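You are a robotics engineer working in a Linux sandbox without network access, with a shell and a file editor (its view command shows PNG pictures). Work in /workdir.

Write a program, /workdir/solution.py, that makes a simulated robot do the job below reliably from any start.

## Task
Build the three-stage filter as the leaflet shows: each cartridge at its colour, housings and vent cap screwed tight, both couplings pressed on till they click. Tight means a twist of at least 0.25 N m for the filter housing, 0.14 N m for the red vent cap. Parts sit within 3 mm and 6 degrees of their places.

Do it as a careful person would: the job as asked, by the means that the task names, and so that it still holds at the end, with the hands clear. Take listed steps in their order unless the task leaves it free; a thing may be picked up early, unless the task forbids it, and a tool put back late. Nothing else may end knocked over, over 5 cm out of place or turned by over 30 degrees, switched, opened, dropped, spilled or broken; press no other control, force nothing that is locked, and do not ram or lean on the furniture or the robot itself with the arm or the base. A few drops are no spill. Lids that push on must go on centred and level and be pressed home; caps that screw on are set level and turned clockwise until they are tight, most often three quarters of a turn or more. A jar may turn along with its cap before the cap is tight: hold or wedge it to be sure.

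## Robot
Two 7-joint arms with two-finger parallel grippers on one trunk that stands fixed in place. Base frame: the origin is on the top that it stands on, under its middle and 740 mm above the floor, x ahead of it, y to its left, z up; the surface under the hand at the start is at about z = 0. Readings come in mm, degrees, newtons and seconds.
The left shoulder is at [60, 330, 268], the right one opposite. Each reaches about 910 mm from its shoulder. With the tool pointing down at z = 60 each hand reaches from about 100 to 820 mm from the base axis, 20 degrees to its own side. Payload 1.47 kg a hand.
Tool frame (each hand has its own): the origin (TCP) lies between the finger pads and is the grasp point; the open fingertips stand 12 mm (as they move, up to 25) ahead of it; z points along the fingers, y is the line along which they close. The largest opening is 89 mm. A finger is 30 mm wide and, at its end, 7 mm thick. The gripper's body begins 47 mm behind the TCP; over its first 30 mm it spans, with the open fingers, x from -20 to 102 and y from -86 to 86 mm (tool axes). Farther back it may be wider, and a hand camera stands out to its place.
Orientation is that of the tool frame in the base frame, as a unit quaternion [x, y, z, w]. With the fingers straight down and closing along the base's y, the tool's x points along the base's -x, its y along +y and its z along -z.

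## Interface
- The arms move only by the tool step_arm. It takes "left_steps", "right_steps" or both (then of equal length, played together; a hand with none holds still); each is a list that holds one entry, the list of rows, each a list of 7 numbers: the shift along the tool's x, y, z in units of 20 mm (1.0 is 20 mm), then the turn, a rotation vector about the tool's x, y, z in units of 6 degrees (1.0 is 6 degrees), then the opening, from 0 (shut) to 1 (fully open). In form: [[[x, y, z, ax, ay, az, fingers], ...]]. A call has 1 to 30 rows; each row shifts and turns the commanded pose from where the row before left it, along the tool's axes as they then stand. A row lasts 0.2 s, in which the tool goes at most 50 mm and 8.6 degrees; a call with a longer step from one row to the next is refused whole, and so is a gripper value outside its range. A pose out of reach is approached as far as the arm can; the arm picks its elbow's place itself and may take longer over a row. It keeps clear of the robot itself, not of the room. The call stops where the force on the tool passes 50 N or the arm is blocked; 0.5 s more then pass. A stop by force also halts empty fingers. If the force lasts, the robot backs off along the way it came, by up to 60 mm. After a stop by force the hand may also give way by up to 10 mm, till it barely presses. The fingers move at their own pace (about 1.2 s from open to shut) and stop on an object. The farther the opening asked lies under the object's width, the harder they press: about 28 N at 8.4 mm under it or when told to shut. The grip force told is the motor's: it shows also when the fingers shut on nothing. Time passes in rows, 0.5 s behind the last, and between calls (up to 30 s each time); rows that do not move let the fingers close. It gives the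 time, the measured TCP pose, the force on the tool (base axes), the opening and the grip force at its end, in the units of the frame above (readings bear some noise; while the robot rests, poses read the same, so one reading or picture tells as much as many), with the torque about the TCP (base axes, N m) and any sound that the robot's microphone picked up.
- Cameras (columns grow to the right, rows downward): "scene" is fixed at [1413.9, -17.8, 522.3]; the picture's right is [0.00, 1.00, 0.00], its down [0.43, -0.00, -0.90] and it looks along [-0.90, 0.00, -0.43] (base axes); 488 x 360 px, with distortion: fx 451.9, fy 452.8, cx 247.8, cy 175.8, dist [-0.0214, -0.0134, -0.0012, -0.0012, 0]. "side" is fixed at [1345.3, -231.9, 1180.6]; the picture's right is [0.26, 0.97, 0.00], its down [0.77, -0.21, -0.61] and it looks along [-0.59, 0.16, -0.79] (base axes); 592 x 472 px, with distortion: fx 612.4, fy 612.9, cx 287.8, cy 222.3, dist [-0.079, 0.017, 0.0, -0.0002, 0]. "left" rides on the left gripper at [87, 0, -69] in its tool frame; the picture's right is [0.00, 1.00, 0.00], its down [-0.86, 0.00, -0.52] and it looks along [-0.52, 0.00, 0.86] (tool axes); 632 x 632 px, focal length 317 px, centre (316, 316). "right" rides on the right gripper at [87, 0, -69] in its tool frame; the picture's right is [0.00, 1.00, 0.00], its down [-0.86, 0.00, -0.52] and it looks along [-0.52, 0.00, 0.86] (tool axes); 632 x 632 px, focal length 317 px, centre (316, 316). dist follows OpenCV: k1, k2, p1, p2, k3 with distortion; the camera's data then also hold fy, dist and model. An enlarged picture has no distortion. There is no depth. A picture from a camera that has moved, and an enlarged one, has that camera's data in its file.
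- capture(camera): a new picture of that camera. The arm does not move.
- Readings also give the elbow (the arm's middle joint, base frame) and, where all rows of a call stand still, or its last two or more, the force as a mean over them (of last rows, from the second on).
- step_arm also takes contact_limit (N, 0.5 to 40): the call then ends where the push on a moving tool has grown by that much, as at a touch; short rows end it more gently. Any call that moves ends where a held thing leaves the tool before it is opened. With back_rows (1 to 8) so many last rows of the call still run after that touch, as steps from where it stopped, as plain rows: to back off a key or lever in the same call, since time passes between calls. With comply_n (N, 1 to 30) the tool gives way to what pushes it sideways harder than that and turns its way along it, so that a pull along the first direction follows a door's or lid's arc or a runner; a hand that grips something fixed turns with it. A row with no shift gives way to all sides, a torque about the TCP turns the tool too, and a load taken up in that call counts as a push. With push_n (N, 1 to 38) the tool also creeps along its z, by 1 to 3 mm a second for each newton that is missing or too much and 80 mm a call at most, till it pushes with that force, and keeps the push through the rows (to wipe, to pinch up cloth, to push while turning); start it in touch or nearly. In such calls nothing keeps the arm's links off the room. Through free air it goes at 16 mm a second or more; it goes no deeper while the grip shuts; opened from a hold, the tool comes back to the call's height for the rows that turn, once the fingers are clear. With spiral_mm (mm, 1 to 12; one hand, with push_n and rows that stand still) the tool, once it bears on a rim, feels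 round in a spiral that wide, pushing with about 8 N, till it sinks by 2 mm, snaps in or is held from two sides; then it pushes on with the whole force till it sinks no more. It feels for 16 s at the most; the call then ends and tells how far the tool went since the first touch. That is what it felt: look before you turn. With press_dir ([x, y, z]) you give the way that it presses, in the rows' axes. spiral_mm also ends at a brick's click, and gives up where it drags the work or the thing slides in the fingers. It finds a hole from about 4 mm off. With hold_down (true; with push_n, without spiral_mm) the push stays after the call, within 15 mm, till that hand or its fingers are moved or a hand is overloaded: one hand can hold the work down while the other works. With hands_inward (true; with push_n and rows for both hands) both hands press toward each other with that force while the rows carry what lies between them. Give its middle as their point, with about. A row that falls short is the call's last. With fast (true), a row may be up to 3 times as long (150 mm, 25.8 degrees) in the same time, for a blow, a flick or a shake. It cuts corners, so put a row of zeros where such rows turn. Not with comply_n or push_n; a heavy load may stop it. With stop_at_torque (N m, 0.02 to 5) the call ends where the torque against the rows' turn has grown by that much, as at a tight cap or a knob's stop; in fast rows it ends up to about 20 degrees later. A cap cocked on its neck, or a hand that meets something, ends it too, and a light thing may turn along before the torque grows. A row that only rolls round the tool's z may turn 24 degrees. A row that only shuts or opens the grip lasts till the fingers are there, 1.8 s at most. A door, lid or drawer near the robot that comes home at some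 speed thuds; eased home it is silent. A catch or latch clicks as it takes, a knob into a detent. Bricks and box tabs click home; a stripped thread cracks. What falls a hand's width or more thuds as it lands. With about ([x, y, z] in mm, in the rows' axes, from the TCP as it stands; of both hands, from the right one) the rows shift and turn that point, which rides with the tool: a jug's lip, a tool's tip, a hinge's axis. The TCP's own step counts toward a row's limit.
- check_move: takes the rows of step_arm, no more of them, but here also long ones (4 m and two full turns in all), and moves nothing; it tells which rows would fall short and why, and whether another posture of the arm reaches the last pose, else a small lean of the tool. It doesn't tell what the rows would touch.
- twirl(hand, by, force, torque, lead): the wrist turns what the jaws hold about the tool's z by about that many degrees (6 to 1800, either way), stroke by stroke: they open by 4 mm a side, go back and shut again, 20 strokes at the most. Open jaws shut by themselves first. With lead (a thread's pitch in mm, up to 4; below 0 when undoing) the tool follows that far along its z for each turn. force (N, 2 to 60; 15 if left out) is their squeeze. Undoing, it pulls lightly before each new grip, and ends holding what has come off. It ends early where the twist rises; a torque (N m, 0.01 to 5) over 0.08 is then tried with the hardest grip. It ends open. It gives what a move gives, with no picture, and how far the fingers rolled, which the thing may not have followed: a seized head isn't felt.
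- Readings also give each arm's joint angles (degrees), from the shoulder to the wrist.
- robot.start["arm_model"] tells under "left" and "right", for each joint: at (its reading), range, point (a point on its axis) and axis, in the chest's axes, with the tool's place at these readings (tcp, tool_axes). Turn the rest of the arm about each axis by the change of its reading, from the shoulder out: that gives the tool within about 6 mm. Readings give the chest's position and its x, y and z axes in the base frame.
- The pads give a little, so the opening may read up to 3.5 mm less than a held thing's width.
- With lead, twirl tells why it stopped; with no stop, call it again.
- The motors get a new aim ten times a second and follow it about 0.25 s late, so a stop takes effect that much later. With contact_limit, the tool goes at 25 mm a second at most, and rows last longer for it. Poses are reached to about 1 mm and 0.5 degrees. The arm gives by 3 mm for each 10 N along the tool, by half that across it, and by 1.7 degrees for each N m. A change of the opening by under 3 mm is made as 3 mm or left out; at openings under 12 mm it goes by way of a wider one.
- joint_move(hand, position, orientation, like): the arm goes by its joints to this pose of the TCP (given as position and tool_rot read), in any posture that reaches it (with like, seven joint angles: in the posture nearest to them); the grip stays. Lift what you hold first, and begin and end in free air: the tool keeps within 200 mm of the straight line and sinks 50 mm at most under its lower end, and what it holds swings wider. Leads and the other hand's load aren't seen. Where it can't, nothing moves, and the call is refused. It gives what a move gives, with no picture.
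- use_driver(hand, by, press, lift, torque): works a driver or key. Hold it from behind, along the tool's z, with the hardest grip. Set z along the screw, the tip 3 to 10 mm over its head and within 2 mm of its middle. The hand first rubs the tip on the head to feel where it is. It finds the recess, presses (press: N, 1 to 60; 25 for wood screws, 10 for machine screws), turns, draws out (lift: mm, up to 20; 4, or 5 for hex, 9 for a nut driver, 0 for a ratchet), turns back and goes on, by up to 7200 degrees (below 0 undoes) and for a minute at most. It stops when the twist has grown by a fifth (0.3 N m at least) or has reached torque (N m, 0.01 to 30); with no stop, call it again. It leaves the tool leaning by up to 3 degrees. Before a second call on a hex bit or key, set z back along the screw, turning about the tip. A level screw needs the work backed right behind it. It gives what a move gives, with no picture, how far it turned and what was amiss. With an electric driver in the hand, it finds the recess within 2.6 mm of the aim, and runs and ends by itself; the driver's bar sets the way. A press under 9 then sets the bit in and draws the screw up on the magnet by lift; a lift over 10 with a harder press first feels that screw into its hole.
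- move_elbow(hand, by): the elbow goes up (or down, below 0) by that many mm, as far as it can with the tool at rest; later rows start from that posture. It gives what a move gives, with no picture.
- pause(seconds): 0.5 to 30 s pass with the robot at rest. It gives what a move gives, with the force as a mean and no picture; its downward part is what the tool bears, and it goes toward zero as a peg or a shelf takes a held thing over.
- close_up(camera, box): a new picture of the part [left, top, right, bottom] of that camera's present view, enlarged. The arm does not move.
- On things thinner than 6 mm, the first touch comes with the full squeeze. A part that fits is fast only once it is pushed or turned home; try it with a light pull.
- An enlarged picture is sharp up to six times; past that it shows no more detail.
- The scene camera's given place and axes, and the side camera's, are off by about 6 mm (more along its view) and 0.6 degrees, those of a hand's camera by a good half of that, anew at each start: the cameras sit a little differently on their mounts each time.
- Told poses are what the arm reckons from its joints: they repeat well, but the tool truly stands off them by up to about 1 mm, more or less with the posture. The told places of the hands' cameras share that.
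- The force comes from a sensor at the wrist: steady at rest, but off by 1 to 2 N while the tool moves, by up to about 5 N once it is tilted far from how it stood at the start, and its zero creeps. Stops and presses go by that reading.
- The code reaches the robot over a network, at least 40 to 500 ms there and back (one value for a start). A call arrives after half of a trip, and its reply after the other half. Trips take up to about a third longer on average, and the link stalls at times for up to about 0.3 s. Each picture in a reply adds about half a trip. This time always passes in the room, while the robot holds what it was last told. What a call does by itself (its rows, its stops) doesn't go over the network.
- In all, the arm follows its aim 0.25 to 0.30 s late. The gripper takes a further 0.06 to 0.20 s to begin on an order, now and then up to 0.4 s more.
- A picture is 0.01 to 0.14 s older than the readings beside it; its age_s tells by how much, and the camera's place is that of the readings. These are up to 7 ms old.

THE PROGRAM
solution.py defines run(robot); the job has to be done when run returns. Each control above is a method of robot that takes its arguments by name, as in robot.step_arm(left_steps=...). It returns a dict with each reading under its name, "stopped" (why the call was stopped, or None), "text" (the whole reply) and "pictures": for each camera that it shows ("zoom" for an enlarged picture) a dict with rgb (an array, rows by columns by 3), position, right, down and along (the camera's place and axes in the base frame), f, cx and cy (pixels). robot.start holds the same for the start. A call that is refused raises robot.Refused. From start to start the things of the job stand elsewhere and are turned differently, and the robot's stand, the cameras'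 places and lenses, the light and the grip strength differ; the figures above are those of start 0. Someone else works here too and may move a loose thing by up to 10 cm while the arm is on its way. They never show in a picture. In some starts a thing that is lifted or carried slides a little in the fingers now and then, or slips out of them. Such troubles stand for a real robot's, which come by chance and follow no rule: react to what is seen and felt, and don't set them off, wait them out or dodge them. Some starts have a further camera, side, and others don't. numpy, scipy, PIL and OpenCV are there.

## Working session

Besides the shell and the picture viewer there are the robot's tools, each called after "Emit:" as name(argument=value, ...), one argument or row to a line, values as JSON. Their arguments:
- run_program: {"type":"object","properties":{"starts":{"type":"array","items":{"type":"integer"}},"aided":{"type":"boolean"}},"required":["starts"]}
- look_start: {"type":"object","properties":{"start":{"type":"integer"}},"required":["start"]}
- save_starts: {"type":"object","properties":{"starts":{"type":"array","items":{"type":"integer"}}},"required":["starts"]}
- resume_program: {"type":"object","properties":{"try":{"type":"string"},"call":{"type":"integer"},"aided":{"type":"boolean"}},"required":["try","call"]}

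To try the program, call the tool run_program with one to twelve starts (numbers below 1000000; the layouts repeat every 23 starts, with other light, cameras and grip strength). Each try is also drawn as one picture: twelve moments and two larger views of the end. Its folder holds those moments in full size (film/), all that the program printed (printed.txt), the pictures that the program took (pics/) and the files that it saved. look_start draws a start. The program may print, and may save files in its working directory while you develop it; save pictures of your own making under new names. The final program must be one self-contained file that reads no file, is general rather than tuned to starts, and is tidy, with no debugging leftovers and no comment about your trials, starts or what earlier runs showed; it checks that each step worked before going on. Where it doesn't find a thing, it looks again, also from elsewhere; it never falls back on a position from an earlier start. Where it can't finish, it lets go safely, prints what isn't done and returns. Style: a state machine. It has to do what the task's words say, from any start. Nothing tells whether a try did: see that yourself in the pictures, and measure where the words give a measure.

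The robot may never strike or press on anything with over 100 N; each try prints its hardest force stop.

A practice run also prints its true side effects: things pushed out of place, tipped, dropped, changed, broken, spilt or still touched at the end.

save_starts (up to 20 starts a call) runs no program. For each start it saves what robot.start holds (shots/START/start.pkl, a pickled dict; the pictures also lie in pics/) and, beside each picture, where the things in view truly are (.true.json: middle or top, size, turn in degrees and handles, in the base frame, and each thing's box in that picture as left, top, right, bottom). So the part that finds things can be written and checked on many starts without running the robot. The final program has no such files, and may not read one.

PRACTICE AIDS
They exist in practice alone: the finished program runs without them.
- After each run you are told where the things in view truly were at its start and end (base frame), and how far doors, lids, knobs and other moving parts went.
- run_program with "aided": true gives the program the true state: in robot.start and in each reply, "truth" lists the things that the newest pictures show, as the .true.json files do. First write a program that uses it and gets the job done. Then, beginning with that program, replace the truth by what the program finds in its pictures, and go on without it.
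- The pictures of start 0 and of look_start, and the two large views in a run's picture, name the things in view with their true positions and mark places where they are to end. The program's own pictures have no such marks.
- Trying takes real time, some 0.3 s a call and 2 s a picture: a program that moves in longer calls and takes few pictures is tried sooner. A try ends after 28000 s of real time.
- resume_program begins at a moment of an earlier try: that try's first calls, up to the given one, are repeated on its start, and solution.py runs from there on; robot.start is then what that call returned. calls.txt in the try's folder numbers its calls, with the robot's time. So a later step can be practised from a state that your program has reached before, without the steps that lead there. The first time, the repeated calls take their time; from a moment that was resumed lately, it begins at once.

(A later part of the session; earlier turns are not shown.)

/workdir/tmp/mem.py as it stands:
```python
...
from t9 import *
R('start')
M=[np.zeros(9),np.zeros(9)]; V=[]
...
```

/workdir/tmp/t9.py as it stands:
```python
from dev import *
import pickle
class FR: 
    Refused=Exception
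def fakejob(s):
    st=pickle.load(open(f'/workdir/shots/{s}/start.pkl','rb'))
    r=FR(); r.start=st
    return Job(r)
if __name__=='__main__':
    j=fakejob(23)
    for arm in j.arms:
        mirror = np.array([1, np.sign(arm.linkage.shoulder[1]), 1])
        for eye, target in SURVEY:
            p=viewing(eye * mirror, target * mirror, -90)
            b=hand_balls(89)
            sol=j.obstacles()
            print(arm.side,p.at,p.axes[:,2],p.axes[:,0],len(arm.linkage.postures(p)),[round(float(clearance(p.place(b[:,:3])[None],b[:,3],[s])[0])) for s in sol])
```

```bash
cd /workdir && cat src/e_things.py src/f_scene.py
```

```text
# ---------------------------------------------------------------- the things of the job

Hold = namedtuple("Hold", "tool width spare")
Hold.__doc__ = """A way to hold a round part: the tool's pose in the part's frame, coming from its
x side; the width between the fingers; and how much less deep they may reach."""


def across(radius, grips):
    """Holds across a round part. A grip gives the fingers' angle to its axis (0 is from the upper
    end), where along the axis they cross it, and how far their tips reach past that point."""
    holds = []
    for slant, along, depth in grips:
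        z = -turn([0, 1, 0], slant)[:, 2]
        at = along * UP + (depth - fingertip(2 * radius)) * z
        for side in (1, -1) if slant else (1,):
            holds.append(Hold(Pose(at, frame(z, [0, side, 0])), 2 * radius, max(depth - 2, 0) if slant else 0))
    return holds


def end_to_end(height):
    at = np.array([fingertip(height) - 8, 0, 0])
    return [Hold(Pose(at, frame([-1, 0, 0], side * UP)), height, 3) for side in (1, -1)]


class Kind:
    """A sort of thing. Its figures are what shows in pictures; the key is a colour that marks a
    spot round the anchor. A round part's z runs from its middle to the end that is mounted on top."""

    def __init__(self, name, figures, key, solids=(), anchor=(0, 0, 0), spot=20.0, grain=6.0,
                 radius=0.0, height=0.0, holds=()):
        self.name, self.figures, self.key, self.anchor = name, figures, key, np.array(anchor, float)
        self.spot, self.grain, self.radius, self.height = spot, grain, radius, height
        self.solids = solids or [post(radius, -height / 2, height / 2)]
        self.holds = holds

    def balls(self):
        """A round part as balls in its own frame."""
        rim = self.radius * heading(np.arange(0, 360, 30))
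        levels = np.linspace(-self.height / 2, self.height / 2, int(self.height / 20) + 2)
        return np.array([[x, y, z, 0] for x, y, _ in rim for z in levels])


def post(radius, low, high, spot=(0, 0)):
    return cylinder([*spot, low], [*spot, high], radius)


def rectangle(x, y_low, z_low, y_high, z_high):
    return [[-x, y_low, z_low], [x, y_low, z_low], [x, y_high, z_high], [-x, y_high, z_high]]


OPEN = (False, False)
VENT = (157.0, 20.0)
NIPPLES = {"blue": (-200.0, -12.0), "green": (200.0, -12.0)}
BOSSES = {"white": (-90.0, 0.0), "black": (0.0, 0.0), "orange": (90.0, 0.0)}
BOSS_TOP = 52.0
PEGS = [(-85.0, 0.0), (0.0, 0.0), (85.0, 0.0)]
PEG_TOP = 22.0

FITTINGS = [Band("red", 36, 46, 7.75, offset=VENT), Band("brass", 46, 55, 2.75, offset=VENT)] + [
    band for colour, spot in NIPPLES.items()
    for band in (Band(colour, 36, 38.5, 12.75, offset=spot), Band("brass", 38.5, 55, 5.75, offset=spot))]
MANIFOLD = Kind(
    "manifold", [Face("light", rectangle(223, -37, 35, 37, 35), UP)] + FITTINGS, "inlet",
    [box(WORLD, [-225, -39, 0], [225, 39, 36]), box(WORLD, [-248, -12, 0], [248, 12, 9]), post(7.75, 36, 55, VENT)]
    + [solid for spot in BOSSES.values() for solid in (post(22.3, 36, BOSS_TOP, spot), post(5.75, 52, 75, spot))]
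    + [solid for spot in NIPPLES.values() for solid in (post(12.75, 36, 38.5, spot), post(5.75, 36, 56, spot))],
    anchor=(*NIPPLES["blue"], 42), spot=14, grain=8)
LEAFLET = Kind(
    "leaflet", [Face("paper", rectangle(210, -97, 3, 52, 261), [0, -0.87, 0.5]),
                Face("paper", rectangle(210, -97, 2, 96, 2), [0, 0.87, -0.1])], "paper",
    [box(Pose(np.array([0, -97.0, 0]), turn([-1, 0, 0], 29.7)), [-211, -2, 0], [211, 4, 303]),
     box(WORLD, [-211, -97, 0], [211, 97, 3]), box(WORLD, [-127, 20, 0], [127, 84, 200])], spot=40, grain=12)
BOARD = Kind(
    "seal board", [Face("wood", rectangle(125, -35, 8, 35, 8), UP)], "wood",
    [box(WORLD, [-125, -35, 0], [125, 35, 8])]
    + [solid for spot in PEGS for solid in (post(25, 8, 19, spot), post(18.5, 19, PEG_TOP, spot))],
    anchor=(0, 0, 10), spot=50, grain=8)
RING = Kind("seal ring", [Band("red", -2, 2, 29.1)], "red", spot=55, grain=5, radius=29, height=5)
CAP = Kind(
    "vent cap", [Band("red", -1.1, 9, 12.6)], "red", grain=5, radius=12.5, height=20,
    holds=across(12.5, [(0, 10, 12), (15, 4, 5), (30, 1, 0), (50, -3, 0), (90, 3, 8), (130, 6, 0)]))
HOUSING = Kind(
    "housing", [Band("blue", -57, -43.2, 28.5, (True, False)), Band("blue", 45.5, 56, 28.7, (False, True))], "blue",
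    spot=60, grain=8, radius=28.5, height=114,
    holds=across(28.5, [(0, 57, 21), (45, 20, 14), (30, 32, 14), (60, 12, 14), (75, 5, 14), (90, 0, 14),
                        (105, -6, 14), (120, -12, 14), (135, -20, 14), (150, -32, 14)]))
END_FACES = [Band("light", 41, 42, 17.5, faces=1), Band("light", -42, -41, 17.5, faces=-1)]
END_CAPS = [Band("cool", 39, 42, 17.5, faces=1), Band("cool", -42, -39, 17.5, faces=-1)]
CARTRIDGES = {
    name: Kind(f"{name} cartridge", [Band(colour, -34, 37, 17, OPEN)] + ends, colour,
               spot=30, radius=17.5, height=84,
               holds=across(17.5, [(0, 42, 28), (15, 25, 12), (30, 18, 10), (45, 10, 10), (60, 8, 10),
                                   (90, 0, 12), (125, -8, 10)]))
    for name, colour, ends in (("orange", "orange", END_FACES), ("black", "dark", END_FACES),
                               ("white", "cream", END_FACES + END_CAPS))
}
COUPLINGS = {
    name: Kind(f"{name} coupling", [Band(name, -23.5, 0, 12.5, (True, False)),
                                    Band("dark", 6.5, 23.3, 5.4, (False, True))], name,
               [post(12.5, -23.5, 0), post(10.5, 0, 7), post(6, 7, 23.5)],
               anchor=(0, 0, -12), grain=5, radius=12.5, height=47,
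               holds=across(12.5, [(0, -1, 15.5), (20, -10, 4), (50, -17, 0), (35, -11, 0), (50, -8, 0),
                                   (70, -12, 4), (90, -12, 8), (110, -12, 4), (130, -7, 0)])
               + end_to_end(47) + across(5.5, [(0, 23.5, 14), (35, 14, 2), (50, 15, 3)]))
    for name in NIPPLES
}

Seat = namedtuple("Seat", "kind spot meets rests ends")
Seat.__doc__ = """A part's place on the manifold, with the heights of the part's middle
where it first meets its seat, where it rests on it, and where it is home."""

ASSEMBLY = [
    [Seat(CAP, VENT, 65, 59, 56)],
    [Seat(RING, spot, 78, 43, 37.2) for spot in BOSSES.values()],
    [Seat(CARTRIDGES[name], spot, 117, 93, 93) for name, spot in BOSSES.items()],
    [Seat(HOUSING, spot, 192, 105, 96) for spot in BOSSES.values()],
    [Seat(COUPLINGS[name], spot, 79, 74, 62.5) for name, spot in NIPPLES.items()],
]


def search(kind, stances, views, area, tries=9000, lift=0.0, lean=0.0):
    """Likely poses of a thing within a box on the table. A stance is a height with axes,
    which may be off by about the lift and the lean."""
    found, most = [], 4
    xs, ys = (np.arange(-half, half, kind.grain) for half in area.half[:2])
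    cells = level(area.pose.place(grid(xs, ys, [0.0])))
    for height, group in itertools.groupby(stances, lambda stance: stance[0]):
        axes = np.array([stance[1] for stance in group])
        anchors = axes @ kind.anchor
        total, seen = 0.0, 0.3
        for view in views:
            pixels, depth = view.project(cells + UP * (height + anchors[0, 2]))
            shown = view.sees(pixels, depth)
            total, seen = total + view.read(view.map(kind.key), pixels) * shown, seen + shown
        plan = (total / seen).reshape(len(xs), len(ys))
        blob = kind.spot / kind.grain / 3
        peaks = cv2.GaussianBlur(plan, (0, 0), blob) - cv2.GaussianBlur(plan, (0, 0), 3 * blob)
        spots = cells[np.argsort(-peaks.ravel())[:min(1500, tries // len(axes))]]
        at = (spots[:, None] - level(anchors) + UP * height).reshape(-1, 3)
        all_axes = np.tile(axes, (len(spots), 1, 1))
        scores = evidence(kind.figures, at, all_axes, views, 0.8 * kind.grain, 3)
        for _ in range(most):
            best = scores.argmax()
            found.append((scores[best], Pose(at[best], all_axes[best])))
            alike = np.abs(all_axes - all_axes[best]).max((1, 2)) < 0.7
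            scores[alike & (length(at - at[best]) < kind.spot)] = -1
    found.sort(key=lambda entry: -entry[0])
    reaches = kind.grain * np.array([2, 1.2, 0.7, 0.4])
    errors = freedom(reaches[0], lift, lean, spin=15)
    return [adjust(kind.figures, pose, views, errors, reaches) for _, pose in found[:2 * most]]


def score(kind, pose, views):
    return np.mean([evidence(kind.figures, pose.at[None], pose.axes[None], views, kind.grain / k, 8) for k in (2, 5)])


def turned_stances(yaws):
    return [(0.0, turn(UP, yaw)) for yaw in yaws]


def resting_stances(kind):
    """The ways in which a round part can rest on the table."""
    lying = [(kind.radius, frame(heading(yaw))) for yaw in range(0, 360, 20)]
    return [(kind.height / 2, np.eye(3))] + lying


def odd_stances(kind):
    """The ways in which a round part can come to rest after a fall, also on and against other things."""
    def leaning(slopes, step):
        return [turn(heading(yaw), slope) for slope in slopes for yaw in range(0, 360, step)]

    if kind is RING:
        return [(height, axes) for height in (2.5, 12, 22, 32, 42, 54) for axes in [np.eye(3)] + leaning([22], 45)]
    standing = [(floor + kind.height / 2, axes) for floor in (0, 10, 36) for axes in (np.eye(3), turn([180, 0, 0]))]
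    return standing + [(floor + kind.radius, axes) for floor in (1, 12, 24, 36) for axes in leaning([65, 90, 115], 30)]


# ---------------------------------------------------------------- the model of the table top

WORK_AREA = box(WORLD, [-200, -680, 0], [1000, 680, 0])
LEAST_SCORE = 0.2
LEAFLET_MARGIN = 6.0


class Thing:
    """One thing on the table. Its pose is None while it isn't known."""

    def __init__(self, kind, margin=1.0):
        self.kind, self.margin = kind, margin
        self.seat, self.is_inspected, self.is_home = None, False, False
        self.put(None)

    def put(self, pose):
        self.pose = pose
        self.shape = [solid.moved(pose) for solid in self.kind.solids] if pose else []
        self.keep_off(self.margin)

    def keep_off(self, margin):
        self.margin, self.solids = margin, [solid.moved(WORLD, margin) for solid in self.shape]


class Scene:
    def __init__(self):
        self.manifold, self.leaflet, self.board = Thing(MANIFOLD, 0.0), Thing(LEAFLET, LEAFLET_MARGIN), Thing(BOARD)
        kinds = [RING] * 3 + [HOUSING] * 3 + [*CARTRIDGES.values(), CAP, *COUPLINGS.values()]
        self.parts = [Thing(kind) for kind in kinds]
        self.things = [self.manifold, self.leaflet, self.board] + self.parts
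        self.stray_kinds = {RING}

    def seat_pose(self, seat, height):
        return Pose(self.manifold.pose.place([*seat.spot, height]), np.eye(3))

    def peg_poses(self):
        """The poses of rings that lie flat round the board's pegs."""
        return [Pose(self.board.pose.place([*peg, PEG_TOP - 0.7]), np.eye(3)) for peg in PEGS if self.board.pose]

    def is_flat_on_peg(self, ring):
        miss = min(length(ring.pose.at - peg.at) for peg in self.peg_poses())
        return miss < 10 and ring.pose.at[2] < PEG_TOP + 1 and angle(ring.pose.axes[:, 2], UP) < 9

    def rings_on_pegs(self):
        return [part for part in self.parts if part.kind is RING and self.is_flat_on_peg(part)]

    def missing(self):
        return [thing for thing in self.things if not thing.pose]

    def solids(self, *without):
        """The obstacles; among them is a fence against the room, which the cameras don't survey."""
        spots = np.array([thing.pose.at for thing in self.parts if thing.pose] + [np.zeros(3)])
        low, high = np.minimum(spots.min(0) + 150, [60, -330, 0]), np.maximum(spots.max(0) - 150, [0, 330, 0])
        fence = Outside(box(WORLD, [low[0], low[1], -500], [900, high[1], 800]), 345)
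        return [TABLE, fence] + MAST + [s for t in self.things if t not in without for s in t.solids]

    def screen(self, views, *without):
        solids = [solid for thing in self.things if thing not in without for solid in thing.shape]
        for view in views:
            view.hide_behind(solids)

    def usual_poses(self, kind, views, area):
        """Likely poses of a thing that rests as such things do."""
        if kind is MANIFOLD:
            return search(kind, turned_stances(np.arange(0, 360, 2.5)), views, area)
        if kind is LEAFLET:
            stances = turned_stances(bearing(self.manifold.pose.axes[:, 0]) + np.arange(-40, 41, 5))
            return search(kind, stances, views, box(self.manifold.pose, [-250, 110, 0], [250, 400, 0]), 30000)
        if kind is RING:
            return [adjust(kind.figures, pose, views, freedom(shift=4), [6, 3]) for pose in self.peg_poses()]
        stances = turned_stances(np.arange(0, 180, 5)) if kind is BOARD else resting_stances(kind)
        return search(kind, stances, views, area)

    def is_vacant(self, kind, pose):
        """Whether a thing at that pose would keep out of the known things."""
        others = MAST + PEDESTALS + [solid for thing in self.things for solid in thing.shape]
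        core = 26 * heading(np.arange(0, 360, 45)) if kind is RING else [solid.pose.at for solid in kind.solids]
        return clearance(pose.place(core)[None], 0.0, others)[0] > (0 if kind is RING else 0.6 * kind.radius)

    def find(self, thing, views, area=WORK_AREA):
        """Searches the views for a thing, and puts it where it shows best."""
        def best(poses, handicap, so_far):
            rated = [(score(kind, pose, views) - handicap, pose) for pose in poses if self.is_vacant(kind, pose)]
            return max([so_far, *rated], key=lambda entry: entry[0])

        kind = thing.kind
        thing.put(None)
        self.screen(views)
        found = best(self.usual_poses(kind, views, area), 0.0, (LEAST_SCORE, None))
        if kind in self.stray_kinds and found[0] < 0.5:
            found = best(search(kind, odd_stances(kind), views, area, lift=6, lean=12), 0.08, found)
        thing.put(found[1])

    def measure(self, thing, views, errors, reaches=(5, 2.5, 1.2), guesses=()):
        """Corrects a thing's pose, or the best of other guesses, by the views; tells whether they show it there."""
        self.screen(views, thing)
        poses = [adjust(thing.kind.figures, guess, views, errors, reaches) for guess in (thing.pose, *guesses)]
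        pose = max(poses, key=lambda pose: score(thing.kind, pose, views))
        is_there = score(thing.kind, pose, views) > LEAST_SCORE
        if is_there:
            thing.put(pose)
        return is_there

    def measure_slide(self, part, view, slides):
        """Corrects a held part's pose, if the view plainly shows a slide, by the first kind that fits well."""
        self.screen([view], part)
        poses = [part.pose] + [adjust(part.kind.figures, part.pose, [view], errors, reaches)
                               for errors in slides for reaches in ((4, 2, 1.2), (14, 8, 4, 2, 1.2))]
        scores = np.array([score(part.kind, pose, [view]) for pose in poses])
        if scores.max() > max(0.45, scores[0] + 0.15):
            part.put(poses[np.argmax(1.15 * scores + 0.02 > scores.max())])

    def find_missing(self, views):
        for thing in self.missing():
            self.find(thing, views)
```

```bash
cd /workdir && cat src/g_plan.py
```

```text
# ---------------------------------------------------------------- planning

HOVER = 95.0
SIGHT = np.array([-np.sin(np.radians(15)), 0.0, np.cos(np.radians(15))])
YAWS = np.arange(0, 360, 15)
RING_LEAN = 18.0
RING_WALL = 22.9
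ROLL_ANGLE = 25.0
BOARD_SHIFT = 32.0

Reach = namedtuple("Reach", "cost arm posture poses opening")
Reach.__doc__ = """A posture that an arm travels to, and the poses that it then goes through straight."""

Transfer = namedtuple("Transfer", "cost hold pick stop")
Transfer.__doc__ = """How a part is taken, and the spot where it is put down on its way, if any."""


def cheapest(plans):
    return min(filter(None, plans), key=lambda plan: plan.cost, default=None)


def descent(pose, height):
    """Poses from that height straight down to a pose."""
    return [pose.shifted(UP * z) for z in np.linspace(height, 0, int(height / 45) + 2)]


def from_above(spot, tips, opening, yaw):
    """The upright tool over a spot, with its fingertips at a height and closing along a bearing."""
    return Pose(level(spot) + UP * (tips + fingertip(opening)), frame(-UP, heading(yaw)))


def viewing(eye, target, yaw):
    """The tool's pose with its camera at the eye and the target well clear of the fingers."""
    axes = frame(target - eye, heading(yaw)) @ frame(SIGHT, [0, 1, 0]).T
    return Pose(eye - axes @ LENS, axes)


def is_lying(pose):
    return abs(pose.axes[2, 2]) < 0.7


def spins(pose):
    """A round part's pose, spun about its axis to each side that a hand may come from, with costs."""
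    axis = pose.axes[:, 2]
    if not is_lying(pose):
        return [(0.0, Pose(pose.at, frame(axis, heading(yaw)))) for yaw in YAWS]
    axes = frame(axis, np.cross(axis, UP))
    return [(abs(roll) / 25, Pose(pose.at, axes @ turn(UP, roll))) for roll in (0, -12, 12, -22, 22, -32, 32)]


def tipping(centre, toward, side):
    """Poses that pinch a ring from outside, roll it, and leave it leaning on its peg."""
    pinch = from_above(centre + 0.6 * toward, PEG_TOP - 6.5, 58, bearing(side * toward))
    pivot = level(pinch.at) + 25 * toward + (PEG_TOP - 4) * UP
    rolled = pinch.turned(turn(np.cross(UP, toward), 13), pivot).shifted(-0.4 * UP)
    leaning = rolled.shifted(10 * toward - 4 * UP)
    return [pinch, rolled, leaning, leaning.shifted(HOVER * UP)]


def ring_wall(pose, out):
    """The middle of what the fingers span when they take a ring's wall on the side that a level direction shows."""
    axis = pose.axes[:, 2]
    return pose.at + RING_WALL * unit(out - UP * (out @ axis) / axis[2])


def leaning_out(tool):
    """Tips a tool that holds a ring (in the ring's frame) outward, so that its inner finger gets past a spigot."""
    out = unit(level(tool.at))
    lean = np.clip(RING_LEAN + 1 + np.degrees(np.arcsin(tool.axes[:, 2] @ out)), 0, RING_LEAN)
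    return tool.turned(turn(np.cross(UP, out), lean), RING_WALL * out)


class Planner:
    def __init__(self, scene, arms):
        self.scene, self.arms = scene, arms

    def other(self, arm):
        return self.arms[1 - self.arms.index(arm)]

    @staticmethod
    def best_reach(arm, options, balls, solids, opening, near=None):
        """The cheapest of the options, each a cost with poses, that an arm can go through."""
        lowest = [min(poses, key=lambda pose: pose.at[2]) for _, poses in options]
        hands = np.array([pose.place(balls[:, :3]) for pose in lowest])
        room = clearance(hands, balls[:, 3], [solid for solid in solids if solid is not TABLE], 18.0)
        own_room = clearance(hands, balls[:, 3], PEDESTAL_ZONES + MAST, 24.0)
        costs = np.array([cost for cost, _ in options]) + (18 - room) / 8 + (24 - own_room) / 5
        usable = np.min([room, own_room, (hands[..., 2] - balls[:, 3]).min(1)], 0) > LEAST_GAP
        best = None
        for i in np.argsort(costs):
            if best and best.cost < costs[i] + 0.6:
                break
            found = usable[i] and arm.posture_for(options[i][1], balls, solids, near)
            if found and (not best or costs[i] + found[1] < best.cost):
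                best = Reach(costs[i] + found[1], arm, found[0], options[i][1], opening)
        return best

    def either_arm(self, options, balls, solids, opening, arms=None):
        return cheapest(self.best_reach(arm, options, balls, solids, opening, arm.joints)
                        for arm in arms or self.arms)

    def viewpoint(self, target, distance, thing=None, shun=(), arms=None, slant=25, axis=UP):
        """A reach from which a hand's camera sees a point: best at that slant to the axis, and from
        another side, and rolled another way, than in the views to shun."""
        screens = MAST + PEDESTALS + [s for t in self.scene.things if t is not thing for s in t.shape]
        options = []
        for slope, yaw in itertools.product((8, 25, 40, 52), range(0, 360, 45)):
            eye = target + distance * turn(heading(yaw), slope) @ UP
            rays = target + grid([-15, 15], [-15, 15], [5]) - eye
            seen_at = min(angle(eye - target, axis), angle(target - eye, axis))
            cost = 4 * (ray_lengths(eye, rays, screens) < 1).mean() + ((seen_at - slant) / 15) ** 2
            cost += sum(max(50 - angle(eye - target, view.told.at - target), 0) / 12 for view in shun)
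            for roll in (0, -70, 70, 180):
                tool = viewing(eye, target, yaw + roll)
                likeness = sum(max(120 - angle(tool.axes[:, 1], view.told.axes[:, 0]), 0) / 60 for view in shun)
                options.append((cost + likeness + abs(roll) / 200, [tool]))
        balls = hand_balls(FULL_OPENING) + [0, 0, 0, 20]
        return self.either_arm(options, balls, self.scene.solids(), FULL_OPENING, arms)

    def pick(self, arm, part, pose, hold):
        """A reach that takes a part at a pose. Where the table is in the way, the fingers reach less deep."""
        solids = self.scene.solids(part)
        for extra, play in ((0, 16), (1, 8)):
            balls, options = np.vstack([hand_balls(hold.width), hand_balls(hold.width + play)]), []
            for cost, spun in spins(pose):
                tool = spun.then(hold.tool)
                lowest = (tool.place(balls[:, :3])[:, 2] - balls[:, 3]).min()
                back = np.clip((2 - lowest) / max(-tool.axes[2, 2], 0.1), 0, hold.spare)
                options.append((cost + extra + back / 12, descent(tool.backed(back), HOVER)))
            reach = self.best_reach(arm, options, balls, solids, hold.width + play)
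            if reach:
                return reach
        return None

    def place(self, arm, part, goals, hold, height):
        """A reach that lowers a part from a height to one of the goals, each a cost with a pose."""
        options = [(cost, descent(goal.then(hold.tool), height)) for cost, goal in goals]
        balls = np.vstack([hand_balls(hold.width), hand_balls(hold.width + 10)])
        return self.best_reach(arm, options, balls, self.scene.solids(part), hold.width + 10)

    def mounting(self, arm, part, seat, hold):
        goals = spins(self.scene.seat_pose(seat, seat.rests))
        return self.place(arm, part, goals, hold, seat.meets - seat.rests + 40)

    def holds(self, kind):
        """Each arm with each way to hold a part, and its cost."""
        return [(rank / 6, arm, hold) for rank, hold in enumerate(kind.holds) for arm in self.arms]

    def direct(self, part, pose, seat, mountings):
        """The cheapest way to take a part at a pose and mount it in one go."""
        best = None
        for i, (cost, arm, hold) in enumerate(self.holds(part.kind)):
            if best and best.cost < cost + 2:
                break
            if i not in mountings:
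                mountings[i] = self.mounting(arm, part, seat, hold)
            pick = mountings[i] and self.pick(arm, part, pose, hold)
            best = cheapest([best, pick and Transfer(cost + pick.cost + mountings[i].cost, hold, pick, None)])
        return best

    def free_spots(self, part):
        """Free places among the things on the table, the handiest first."""
        known = [thing.pose.at[:2] for thing in self.scene.things if thing.pose]
        hull = cv2.convexHull(np.float32(known + [arm.linkage.shoulder[:2] for arm in self.arms]))
        cells = grid(np.arange(0, 800, 20), np.arange(-600, 600, 20), [30.0])
        cells = cells[[cv2.pointPolygonTest(hull, tuple(cell[:2]), True) > -10 for cell in cells]]
        solids = [solid for solid in self.scene.solids(part) if solid is not TABLE] + PEDESTALS
        room = clearance(cells[:, None], np.zeros(1), solids, 130.0)
        spans = np.array([length(level(cells - arm.linkage.shoulder)) for arm in self.arms])
        costs = np.where(room > part.kind.height / 2 + 20, np.abs(spans - 450).max(0) / 5 - room, np.inf)
        spots = []
        while len(spots) < 5 and costs.min() < np.inf:
            spots.append(level(cells[costs.argmin()]))
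            costs[length(cells - cells[costs.argmin()]) < 90] = np.inf
        return spots

    def stops(self, arm, part, spot, hold):
        """Poses in which an arm can put a part down at a spot: standing, or lying this way or that."""
        kind = part.kind
        choices = [spins(Pose(spot + UP * kind.height / 2, np.eye(3)))]
        if kind is not RING:
            choices += [spins(Pose(spot + UP * kind.radius, frame(heading(yaw))))[:3] for yaw in range(0, 360, 45)]
        reaches = [self.place(arm, part, goals, hold, HOVER) for goals in choices]
        reaches = sorted(filter(None, reaches), key=lambda reach: reach.cost)
        return [reach.poses[-1].then(hold.tool.inverse()) for reach in reaches]

    def staged(self, part, pose, seat, mountings):
        """A way to take a part at a pose to a free spot, from where it can be mounted."""
        picks = [(cost, hold, self.pick(arm, part, pose, hold)) for cost, arm, hold in self.holds(part.kind)]
        picks = sorted([entry for entry in picks if entry[2]], key=lambda entry: entry[0] / 3 + entry[2].cost)
        for spot, (_, hold, pick) in itertools.product(self.free_spots(part), picks[:4]):
            for stop in self.stops(pick.arm, part, spot, hold)[:4]:
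                if self.direct(part, stop, seat, mountings):
                    return Transfer(pick.cost, hold, pick, stop)
        return None

    def next_transfer(self, pairs):
        """The first of the pairs of part and seat that can be done, with its transfer."""
        for margin in (LEAFLET_MARGIN, -1.0):
            self.scene.leaflet.keep_off(margin)
            mountings = {seat: {} for _, seat in pairs}
            for is_staged, (part, seat) in itertools.product((False, True), pairs):
                plan = self.staged if is_staged else self.direct
                transfer = plan(part, part.pose, seat, mountings[seat])
                if transfer:
                    return part, seat, transfer
        return None

    def rolling(self, part):
        """A reach that sets the fingertips on a lying part, just past its top, and rolls it toward the arm."""
        axis, radius, reaches = part.pose.axes[:, 2], part.kind.radius, []
        balls, own, solids = hand_balls(part.kind.height / 2), part.kind.balls(), self.scene.solids(part)
        for arm in self.arms:
            home = unit(level(arm.linkage.shoulder - part.pose.at))
            back = unit(home - axis * (home @ axis))
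            rolled = part.pose.shifted(1.2 * radius * back + 3 * UP).place(own[:, :3])
            if back @ home < 0.5 or clearance(rolled[None], own[:, 3], solids + PEDESTALS)[0] < 0:
                continue
            touch, options = part.pose.at + radius * turn(np.cross(back, UP), ROLL_ANGLE) @ UP, []
            for tilt, side in itertools.product((50, 40, 60), (1, -1)):
                axes = frame(turn(np.cross(UP, back), tilt) @ -UP, side * axis)
                tool = Pose(touch - axes @ [-15 * np.sign(axes[2, 0]), 0, fingertip(part.kind.height / 2)], axes)
                stroke = back * 4 * radius * np.radians(ROLL_ANGLE)
                options.append((4 * (1 - back @ home), descent(tool, 50) + [tool.shifted(stroke)]))
            reaches.append(self.best_reach(arm, options, balls, solids, part.kind.height / 2))
        return cheapest(reaches)

    def span(self, spot):
        """How far a spot lies from the nearer shoulder."""
        return min(length(level(spot - arm.linkage.shoulder)) for arm in self.arms)

    def pulling(self, board, rings):
        """A reach that takes the board across its width and pulls its rings away from the pedestals."""
        solids, options = self.scene.solids(board, *rings), []
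        outline = board.pose.place(grid(np.linspace(-125, 125, 11), [-35, 35], [6]))
        for way, along, flip in itertools.product(BOARD_SHIFT * heading(YAWS), (-105, 0, 105), (90, 270)):
            gap = clearance((outline + way)[None], np.zeros(len(outline)), solids + PEDESTALS)[0]
            gain = min(self.span(ring.pose.at + way) for ring in rings)
            grip = from_above(board.pose.place([along, 0, 0]), 2, 70, bearing(board.pose.axes[:, 0]) + flip)
            options.append((50 * (gap < 3) - gain / 3, descent(grip, HOVER) + [grip.shifted(way)]))
        return self.either_arm(options, np.vstack([hand_balls(70), hand_balls(82)]), solids, 82)

    def tip(self, ring):
        """A reach that tips a ring up on its peg, best along the board."""
        along = bearing(self.scene.board.pose.axes[:, 0])
        options = []
        for yaw, side in itertools.product(YAWS, (1, -1)):
            pinch, *rest = tipping(ring.pose.at, heading(along + yaw), side)
            options.append((2.0 if yaw % 180 else 0.0, descent(pinch, HOVER) + rest))
        balls = np.vstack([hand_balls(55), hand_balls(64)])
        return self.either_arm(options, balls, self.scene.solids(ring, self.scene.board), 66)

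    def pick_ring(self, ring):
        """A reach that takes a ring by its wall, where the fingers get deepest."""
        high, slope, options = bearing(-ring.pose.axes[:, 2]), angle(ring.pose.axes[:, 2], UP), []
        for yaw, flip, depth in itertools.product(YAWS, (0, 180), (6, 4, 2, 0.5, -1)):
            wall = ring_wall(ring.pose, heading(high + yaw))
            tool = from_above(wall, wall[2] - depth, 12, high + yaw + flip)
            options.append((min(yaw, 360 - yaw) * slope / 150 - depth / 2, descent(tool, HOVER)))
        balls = np.vstack([hand_balls(12), hand_balls(24)])
        return self.either_arm(options, balls, self.scene.solids(ring), 24)

    def mounting_ring(self, arm, ring, seat, tool):
        goals = spins(self.scene.seat_pose(seat, BOSS_TOP + 3))
        options = [(cost, descent(goal.then(tool), HOVER)) for cost, goal in goals]
        balls = hand_balls(16)
        above = balls[:, 2] < -10
        return self.best_reach(arm, options, balls[above], self.scene.solids(ring), 16)

    def over_seat(self, part, tips, width, opening, sweep=(), yaws=YAWS):
        """A reach with the upright tool over a mounted part, from which the hand can roll through a sweep."""
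        spot = self.scene.seat_pose(part.seat, 0).at
        balls = np.vstack([hand_balls(width), hand_balls(opening)])
        for lean, hover in ((0, 70), (0, 45), (1.5, 45), (3, 45)):
            reaches = []
            for arm in self.arms:
                tilt = turn(unit(np.cross(spot - arm.linkage.shoulder, UP)), lean)
                options = []
                for yaw in yaws:
                    poses = [from_above(spot, tips, width, yaw - roll).turned(tilt, spot + UP * tips)
                             for roll in (0, *sweep)]
                    options.append((0.0, descent(poses[0], hover) + poses[1:]))
                reaches.append(self.best_reach(arm, options, balls, self.scene.solids(part), opening, arm.joints))
            if any(reaches):
                return cheapest(reaches)
        return None

    def folded(self, arm):
        """Free postures with the arm drawn in and its hand high."""
        postures = np.array([[swing, -25, 0, 65, 0, 90, 0] for swing in range(-160, 161, 20)], float)
        return postures[arm.gaps(postures, hand_balls(FULL_OPENING), self.scene.solids()) > TRAVEL_GAP]

    def parking(self, arm, way, work):
        """A folded posture for an arm that clears the other one's postures at work and, less
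        urgently, those on its way there; None if it may stay."""
        linkage, balls, busy = self.other(arm).linkage, hand_balls(FULL_OPENING), np.vstack([work, way])
        tool, (links, radii) = linkage.tool(busy), linkage.link_balls(busy)
        points = np.concatenate([tool.at[:, None] + balls[:, :3] @ np.swapaxes(tool.axes, 1, 2), links], 1)
        postures = np.vstack([arm.joints, self.folded(arm)])
        room = np.array([clearance(points, np.r_[balls[:, 3], radii], arm.linkage.solids(joints), 90.0)
                         for joints in postures])
        at_work = np.minimum(room[:, :len(work)].min(1), 40)
        best = (3 * at_work + room.min(1) - length(postures - arm.joints) / 15).argmax()
        return postures[best] if best else None
```

```bash
cd /workdir && cat src/c_arm.py tmp/z_debug.py tmp/mem.py
```

```text
# ---------------------------------------------------------------- moving an arm

class Arm:
    """One arm with its hand: readings, straight moves and paths round obstacles."""

    def __init__(self, robot, side, readings):
        self.robot, self.side, self.readings = robot, side, readings
        self.linkage, self.bias = Linkage(side), np.zeros(len(LIKELY_BIAS))
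        self.aim = self.pose
        self.asked = FULL_OPENING
        self.load, self.has_clicked, self.refused = np.zeros((0, 4)), False, []
        self.random = np.random.default_rng(0)
        first = View(readings["pictures"][side], self.bias, [])
        self.lens, self.focal, self.picture_size = self.pose.inverse().then(first.told), first.focal, first.size

    @property
    def pose(self):
        axes = Rotation.from_quat(self.readings[self.side + "_tool_rot"]).as_matrix()
        return Pose(self.readings[self.side + "_position"] + self.bias[6:], axes)

    @property
    def joints(self):
        return np.array(self.readings[self.side + "_joint angles"])

    @property
    def opening(self):
        return self.readings[self.side + "_opening"]

    @property
    def is_empty(self):
        return self.opening < 3

    @property
    def force(self):
        return np.array(self.readings[self.side + "_contact_force"])

    def call(self, control, **arguments):
        try:
            reply = getattr(self.robot, control)(**arguments)
        except self.robot.Refused as refusal:
            raise Refusal(f"{control} was refused: {refusal}")
        self.readings.update(reply)
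        self.has_clicked |= "heard: snap" in reply["text"]
        if len(self.load) and self.is_empty:
            raise Setback(f"what the {self.side} hand held has slipped out")
        return reply

    def play(self, rows, **options):
        """Plays rows; returns why they were stopped, or None."""
        for first in range(0, len(rows), 30):
            part = [[float(v) for v in row] + [self.asked / FULL_OPENING] for row in rows[first:first + 30]]
            reply = self.call("step_arm", **{self.side + "_steps": [part]}, **options)
            if reply["stopped"] or "out of reach" in reply["text"]:
                self.aim = self.pose
                return reply["stopped"] or "out of reach"
        return None

    def glide(self, goal, pace=20.0, slides=3, **options):
        """Goes straight to a pose, pace mm to a row; returns why it was stopped, or None."""
        start, rows = self.aim, []
        shift, swing = goal.at - start.at, turn_vector(start.axes.T @ goal.axes)
        count = int(max(length(shift) / pace, length(swing) / min(pace, 7.0))) + 1
        for i in range(1, count + 1):
            # Rows count to two decimals; each makes up for the rounding of the one before.
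            step = self.aim.inverse().then(start.toward(goal, i / count))
            rows.append(np.round(np.r_[step.at / 20, turn_vector(step.axes) / 6], 2))
            self.aim = self.aim.then(Pose(20 * rows[-1][:3], turn(rows[-1][3:], 6)))
        stopped = self.play(rows, **options)
        if slides and self.was_mere_slide(stopped):
            return self.glide(goal, pace, slides - 1, **options)
        if stopped and "lies on the row's line" in stopped and length(shift) > 0.5:
            self.aim = start.toward(goal, (self.pose.at - start.at) @ shift / (shift @ shift))
        return stopped

    def try_out(self, poses):
        """Asks the robot whether it would go straight through the poses."""
        steps = [a.inverse().then(b) for a, b in zip([self.aim] + poses, poses)]
        rows = [[*map(float, step.at / 20), *map(float, turn_vector(step.axes) / 6), self.asked / FULL_OPENING]
                for step in steps]
        short = self.call("check_move", **{self.side + "_steps": [rows]}).get(self.side + " hand would fall short")
        if short:
            raise Refusal(f"the {self.side} hand would fall short: {short}")

    def was_mere_slide(self, stopped):
        """Whether a move was stopped for a lost load that is still between the fingers."""
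        if "left the tool" not in (stopped or ""):
            return False
        self.call("pause", seconds=1.0)
        return not self.is_empty

    def go(self, goal, pace=20.0, **options):
        stopped = self.glide(goal, pace, **options)
        if stopped:
            raise Setback(f"the {self.side} hand was stopped: {stopped}")

    def settle(self, goal, pace=10.0, **options):
        """Goes to a pose close by, making up for it if the arm is off by more than it scatters."""
        self.go(goal, pace, **options)
        miss = self.pose.at - goal.at
        if length(miss) > 0.9:
            self.aim = goal.shifted(0.8 * miss)
            self.go(goal)

    def rise(self, height, pace=12.0):
        """Goes up by a height, or as far as the arm reaches."""
        stopped = self.glide(self.aim.shifted(UP * height), pace)
        if stopped and stopped != "out of reach":
            raise Setback(f"the {self.side} hand was stopped: {stopped}")

    def feel_in(self, force):
        """Presses what the hand holds down while feeling round for its seat."""
        self.play([np.zeros(6)] * 2, push_n=force, spiral_mm=6, press_dir=(-UP @ self.aim.axes).tolist())
        self.aim = self.pose

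    def press(self, force, zero):
        """Pushes down, giving way sideways, until there is a click or that force. Returns the way made."""
        top = self.pose.at[2]
        for _ in range(45):
            load = self.force - zero
            if self.has_clicked or load[2] > force or top - self.pose.at[2] > 14:
                break
            if self.glide(self.aim.shifted(np.clip(0.2 * level(load), -0.8, 0.8) - 1.5 * UP)):
                break
        return top - self.pose.at[2]

    def ease_off(self, zero):
        """Gives way until the hand bears on nothing, so that it can open without a jerk."""
        for _ in range(12):
            load = self.force - zero
            if max(load[2], length(level(load))) < 2.5:
                break
            self.go(self.aim.shifted(np.clip(0.2 * level(load), -2, 2) + np.clip(0.35 * load[2], 0, 6) * UP))

    def look(self, target=None, span=None):
        """A view from the hand's camera: all of it, or enlarged to a span round a target."""
        self.call("pause", seconds=0.5)
        if target is None:
            picture = self.call("capture", camera=self.side)["pictures"][self.side]
        else:
            local = self.pose.then(self.lens).local(target)
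            half = np.clip(self.focal * span / 2 / max(local[2], 1), 55, self.picture_size.min() / 2)
            middle = self.picture_size / 2 + self.focal * local[:2] / max(local[2], 1)
            middle = np.clip(middle, half, self.picture_size - half)
            part = [int(v) for v in (*(middle - half), *(middle + half))]
            picture = self.call("close_up", camera=self.side, box=part)["pictures"]["zoom"]
        return View(picture, self.bias, hand_solids(self.pose, self.opening) + MAST + PEDESTALS)

    def jaws(self, opening):
        self.asked = float(np.clip(opening, 0, FULL_OPENING))
        self.play([np.zeros(6)])

    def swing(self, joints, splits=3):
        """Goes by the joints to a posture close by; in two halves if the whole is refused."""
        goal = self.linkage.tool(joints)
        order = dict(hand=self.side, position=goal.at.tolist(), like=joints.tolist(),
                     orientation=Rotation.from_matrix(goal.axes).as_quat().tolist())
        try:
            stopped = self.call("joint_move", **order)["stopped"]
        except Refusal:
            if not splits:
                if self.glide(goal.shifted(self.bias[6:])):
                    raise
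                return
            for half in ((self.joints + joints) / 2, joints):
                self.swing(half, splits - 1)
            return
        if self.was_mere_slide(stopped):
            stopped = self.call("joint_move", **order)["stopped"]
        self.aim = self.pose if stopped else goal.shifted(self.bias[6:])
        if stopped:
            raise Setback(f"the {self.side} arm was stopped: {stopped}")

    def link_gaps(self, joints, balls, solids):
        """For each posture, the least gap from the links to the solids and to the hand's balls."""
        links, radii = self.linkage.link_balls(joints)
        tool = self.linkage.tool(joints)
        upper_arm = (links[:, :7] - tool.at[:, None]) @ tool.axes
        own = length(balls[:, None, :3] - upper_arm[:, None]) - balls[:, 3, None] - radii[:7]
        tall = [solid for solid in solids if solid.top > (links[..., 2] - radii).min() - ROOM]
        return np.min([own.min((1, 2)), clearance(links, radii, tall, ROOM),
                       clearance(links, radii + 10, MAST, ROOM),
                       clearance(links[:, 8:], radii[8:], PEDESTALS, ROOM)], 0)

    def gaps(self, joints, balls, solids):
        """For each posture, the least gap that the arm and the hand's balls leave."""
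        tool = self.linkage.tool(joints)
        points = tool.at[:, None] + balls[:, :3] @ np.swapaxes(tool.axes, 1, 2)
        hand_gaps = clearance(points, balls[:, 3], solids + PEDESTAL_ZONES, ROOM)
        return np.minimum(hand_gaps, self.link_gaps(joints, balls, solids))

    def travel(self, goal, solids):
        """Goes by the joints to a posture, on a path that keeps away from the solids."""
        balls = np.vstack([hand_balls(self.opening), self.load])
        ends = np.array([self.joints, goal])
        end_gaps = self.gaps(ends, balls, solids)

        def is_free(a, b):
            way = np.linspace(a, b, int(length((b - a) * JOINT_WEIGHT) / 2) + 2)
            from_ends = length((way[:, None] - ends) * JOINT_WEIGHT)
            needed = np.minimum((end_gaps - 2 + 0.3 * from_ends).min(1), TRAVEL_GAP)
            return all((self.gaps(way[i::4], balls, solids) > needed[i::4]).all()
                       for i in range(min(4, len(way))))

        path = self.find_path(ends[0], goal, is_free)
        for a, b in zip(path, path[1:]):
            count = int(np.abs((b - a) * JOINT_WEIGHT).max() / 40) + 1
            for joints in np.linspace(a, b, count + 1)[1:]:
                self.swing(joints)

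    def find_path(self, start, goal, is_free):
        """Grows paths from both ends through random postures until two of them meet."""
        if is_free(start, goal):
            return [start, goal]
        trees, found = ([[start]], [[goal]]), []
        for attempt in range(600):
            if found and attempt > 60 or len(found) > 4:
                break
            ours, theirs = trees[attempt % 2], trees[1 - attempt % 2]
            spot = start + (goal - start) * self.random.random()
            raised = self.linkage.tool(spot).shifted(UP * self.random.uniform(0, 250))
            spot = self.linkage.follow(spot, raised)[0] + self.random.normal(0, 4 + attempt / 8, 7)
            spot = np.clip(spot, JOINT_LOW + 3, JOINT_HIGH - 3)
            branch = min(ours, key=lambda path: length((path[-1] - spot) * JOINT_WEIGHT))
            if not is_free(branch[-1], spot):
                continue
            ours.append(branch + [spot])
            for other in (theirs[0], min(theirs, key=lambda path: length((path[-1] - spot) * JOINT_WEIGHT))):
                if is_free(spot, other[-1]):
                    path = ours[-1] + other[::-1]
                    found.append(path[::-1] if attempt % 2 else path)
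                    break
        if not found:
            raise Refusal(f"the {self.side} arm finds no free path")
        path = min(found, key=lambda path: length(np.diff(path, axis=0) * JOINT_WEIGHT).sum())
        for i in range(len(path) - 2, 0, -1):
            if is_free(path[i - 1], path[i + 1]):
                del path[i]
        return path

    def posture_for(self, poses, balls, solids, near=None):
        """The easiest posture at the first pose from which straight moves lead through the
        others, with its cost; None if there is none."""
        if any(length(poses[0].at - pose.at) < 20 and length(turn_vector(pose.axes.T @ poses[0].axes)) < 12
               for pose in self.refused):
            return None
        starts = self.linkage.postures(poses[0])
        hands = np.array([pose.place(balls[:, :3]) for pose in poses])
        if not len(starts) or clearance(hands, balls[:, 3], solids + PEDESTAL_ZONES, ROOM).min() < LEAST_GAP:
            return None
        cost = self.linkage.strain(starts)
        if near is not None:
            cost = cost + length((starts - near) * JOINT_WEIGHT) / 150
        order = np.argsort(cost)
        order = np.r_[order[:24:4], order[24::12]][:20]
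        starts, cost = starts[order], cost[order]
        joints = starts
        for pose in poses:
            joints, good = self.linkage.follow(joints, pose)
            good &= self.link_gaps(joints, balls, solids) > LEAST_GAP
            if not good.any():
                return None
            starts, cost, joints = starts[good], cost[good], joints[good]
        return starts[0], cost[0]



# ======== debug
import time,pickle,re
np.set_printoptions(precision=1,suppress=True,linewidth=200)
T0=time.time()
LOG=open('log.txt','w'); DBG={'truth':None,'n':0,'calls':0,'job':None}
def log(*a): print(*a,file=LOG,flush=True)
class Spy:
    def __init__(s,r):
        s.r=r; s.start=dict(r.start); s.Refused=r.Refused
        if RESUME:
            P={c:r.capture(camera=c)['pictures'][c] for c in('left','right')}; s.start['pictures']=P; DBG['calls']=2+RESUME_CALL
    def __getattr__(s,n):
        def f(**k):
            try: r=getattr(s.r,n)(**k)
            except s.Refused as e:
                R=DBG['job'].arms[0].readings; log('  REFUSED',n,k.get('hand'),np.array(k.get('like',[])),np.array(k.get('position',[])),'L',R['left_joint angles'],'R',R['right_joint angles'],e); raise
            DBG['calls']+=1
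            if n=='joint_move':
                d=np.array(r[k['hand']+'_joint angles'])-k['like']; log(f"    #{DBG['calls']} joint_move {k['hand']}",np.array(k['like']).round(),np.array(k['position']).round(),*(['OFF',d] if np.abs(d).max()>4 else []))
            if r.get('truth'): DBG['truth']=r['truth']
            h=k.get('hand') or ('left' if 'left_steps' in k else 'right' if 'right_steps' in k else None)
            if n in('step_arm','twirl') or r['stopped']:
                heard=re.findall(r'heard[^\n]*',r['text'])
                log(f"    #{DBG['calls']} {n} {h}",np.array(r[h+'_position']),'F',np.array(r[h+'_contact_force']),'o',r[h+'_opening'],r['stopped'] or '',*heard,*( [re.findall(r'(?:fingers rolled|strokes)[^\n]*',r['text']),'j7',r[h+'_joint angles'][6]] if n=='twirl' else []),'OUT' if 'out of reach' in r['text'] else '')
            return r
        return f
_view=View.__init__
def _init(s,p,m,sc):
    _view(s,p,m,sc); s.rgb=p['rgb']; s.picture=p; s.truth=DBG['truth']
View.__init__=_init
def true_of(t,pose):
    T=[x for x in DBG['truth'] or [] if all(w in x['name'] for w in t.kind.name.split())]
    if not T: return ''
    x=min(T,key=lambda x:length(pose.at-x['centre'])); return f"err {pose.at-x['centre']} ttilt {x['tilt']}"
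def draw(v,figs,pose,name):
    im=np.ascontiguousarray(v.rgb[...,::-1])
    for f in figs:
        _,px,n,sc,ex,seen=trace(f,pose.at[None],pose.axes[None],v,16)
        for p in px[0][seen[0]]: cv2.circle(im,tuple((p*16).astype(int)),20,(0,255,255),-1,cv2.LINE_AA,4)
    cv2.putText(im,name,(5,20),0,.6,(0,255,255),2); cv2.imwrite(f'd_{name}.jpg',im)
_measure=Scene.measure
def _m(s,t,views,errors,*a):
    p0=t.pose; ok=_measure(s,t,views,errors,*a); p=t.pose
    if len(views)<3:
        DBG['n']+=1; name=f"{DBG['n']:03d}_{DBG['state']}"
        log(f"  {name} {t.kind.name} ok={ok} sc={score(t.kind,p,views):.2f} at {p.at} tilt {angle(p.axes[:,2],UP):.1f} moved {p.at-p0.at} {angle(p.axes[:,2],p0.axes[:,2]):.1f}",true_of(t,p))
        draw(views[-1],t.kind.figures,p,name)
        if DBG['truth']: pickle.dump((t.kind.name,tuple(p0),tuple(p),[(v.picture,v.bias.copy(),v.depths,v.truth) for v in views],errors),open(f'm_{name}.pkl','wb'))
    return ok
Scene.measure=_m
_slide=Scene.measure_slide
def _s(s,t,view,slides):
    p0=t.pose; _slide(s,t,view,slides); p=t.pose; views=[view]
    DBG['n']+=1; name=f"{DBG['n']:03d}_{DBG['state']}"
    log(f"  {name} {t.kind.name} sc={score(t.kind,p0,views):.2f}>{score(t.kind,p,views):.2f} at {p.at} tilt {angle(p.axes[:,2],UP):.1f} moved {p.at-p0.at} {angle(p.axes[:,2],p0.axes[:,2]):.1f}",true_of(t,p))
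    draw(view,t.kind.figures,p,name)
    if DBG['truth']: pickle.dump((t.kind.name,tuple(p0),tuple(p),[(v.picture,v.bias.copy(),v.depths,v.truth) for v in views],slides),open(f'm_{name}.pkl','wb'))
Scene.measure_slide=_s
_unev=unevenness
def unevenness(view,face,radius):
    u=_unev(view,face,radius); a=angle(view.camera().at-face.at,face.axes[:,2]); log(f'  uneven {u:.3f} at {min(a,180-a):.0f} deg'); return u
def _wrap(n):
    f=getattr(Job,n)
    def g(s):
        DBG['state']=n; t0=time.process_time()
        log(f"{n} call {DBG['calls']} t={s.arms[0].readings['t']:.0f} cpu={t0:.0f} wall={time.time()-T0:.0f}",s.part.kind.name if s.part and n!='choose' else '')
        if n=='choose':
            pickle.dump(dict(things=[(tuple(t.pose) if t.pose else None,[x for st in ASSEMBLY for x in st].index(t.seat) if t.seat else None,t.is_home,t.is_inspected) for t in s.scene.things],mounts=[a.bias for a in s.arms]),open(f"state_{DBG['calls']}.pkl",'wb'))
        try: r=f(s)
        except Setback as e: log('SETBACK',e); raise
        if n in('calibrate','survey'):
            log('  manifold',s.scene.manifold.pose.at,round(bearing(s.scene.manifold.pose.axes[:,0]),2),[np.round(a.bias,2).tolist() for a in s.arms],'missing',[t.kind.name for t in s.scene.missing()])
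            if n=='calibrate': log('  ',[(t.kind.name[:5],true_of(t,t.pose)[4:-8]) for t in s.scene.things[1:] if t.pose])
            if n=='calibrate': pickle.dump([(v.picture,[a.bias is v.bias for a in s.arms].index(True),v.depths) for v in s.views],open('calib.pkl','wb'))
        if n=='choose' and r==s.fetch: log('  plan',s.part.kind.name,s.transfer.pick.arm.side,'slant',round(angle(s.transfer.hold.tool.axes[:,2],-UP)),'stop',s.transfer.stop and s.transfer.stop.at,f'{time.process_time()-t0:.0f}s')
        return r
    g.__name__=n; setattr(Job,n,g)
for n in 'raise_arms survey calibrate look_further inspect choose fetch set_aside set_on_seat tip_ring fetch_ring set_ring press_ring screw_tight press_coupling check recover finish roll_closer pull_board put_back let_down withdraw'.split(): _wrap(n)
def run(robot):
    j=Job(Spy(robot)); DBG['job']=j
    if RESUME:
        S=pickle.loads(bytes.fromhex(RESUME)); seats=[x for st in ASSEMBLY for x in st]
        for t,(p,k,h,i) in zip(j.scene.things,S['things']): t.put(p and Pose(*p)); t.seat=None if k is None else seats[k]; t.is_home=h; t.is_inspected=i
        for a,m in zip(j.arms,S['mounts']): a.bias[:len(m)]=m; a.asked=a.opening
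        j.is_calibrated=True; j.raise_arms=j.choose; j.arm=j.arms[0]
    j.run(); log('END',DBG['calls'])
RESUME=None; RESUME_CALL=0
import resource
from t9 import *
R('start')
M=[np.zeros(9),np.zeros(9)]; V=[]
for pic,i,d in pickle.load(open('/workdir/runs/057_start64/calib.pkl','rb')): V.append(View(pic,M[i],hand_solids(tool_of(pic),89)+MAST+PEDESTALS))
R(f'views {len(V)}'); S=Scene(); W=V[:8]
S.find(S.manifold,W); R('manifold')
S.screen(W,S.manifold); S.manifold.put(adjust(MANIFOLD.figures,S.manifold.pose,W,freedom(shift=10,spin=2),[10,6,4],M))
S.find(S.leaflet,W); R('leaflet'); S.find_missing(W); R('rest')
S.screen(V,S.manifold); S.manifold.put(adjust(FITTINGS,S.manifold.pose,V,freedom(shift=10,spin=2),[8,5,3,2,1.2],M))
for t in S.things[1:]: S.measure(t,V,freedom(shift=6,spin=3),(8,4))
R('calib'); print(S.manifold.pose.at,[t.pose.at.round(1).tolist() for t in S.things[2:6]])
```

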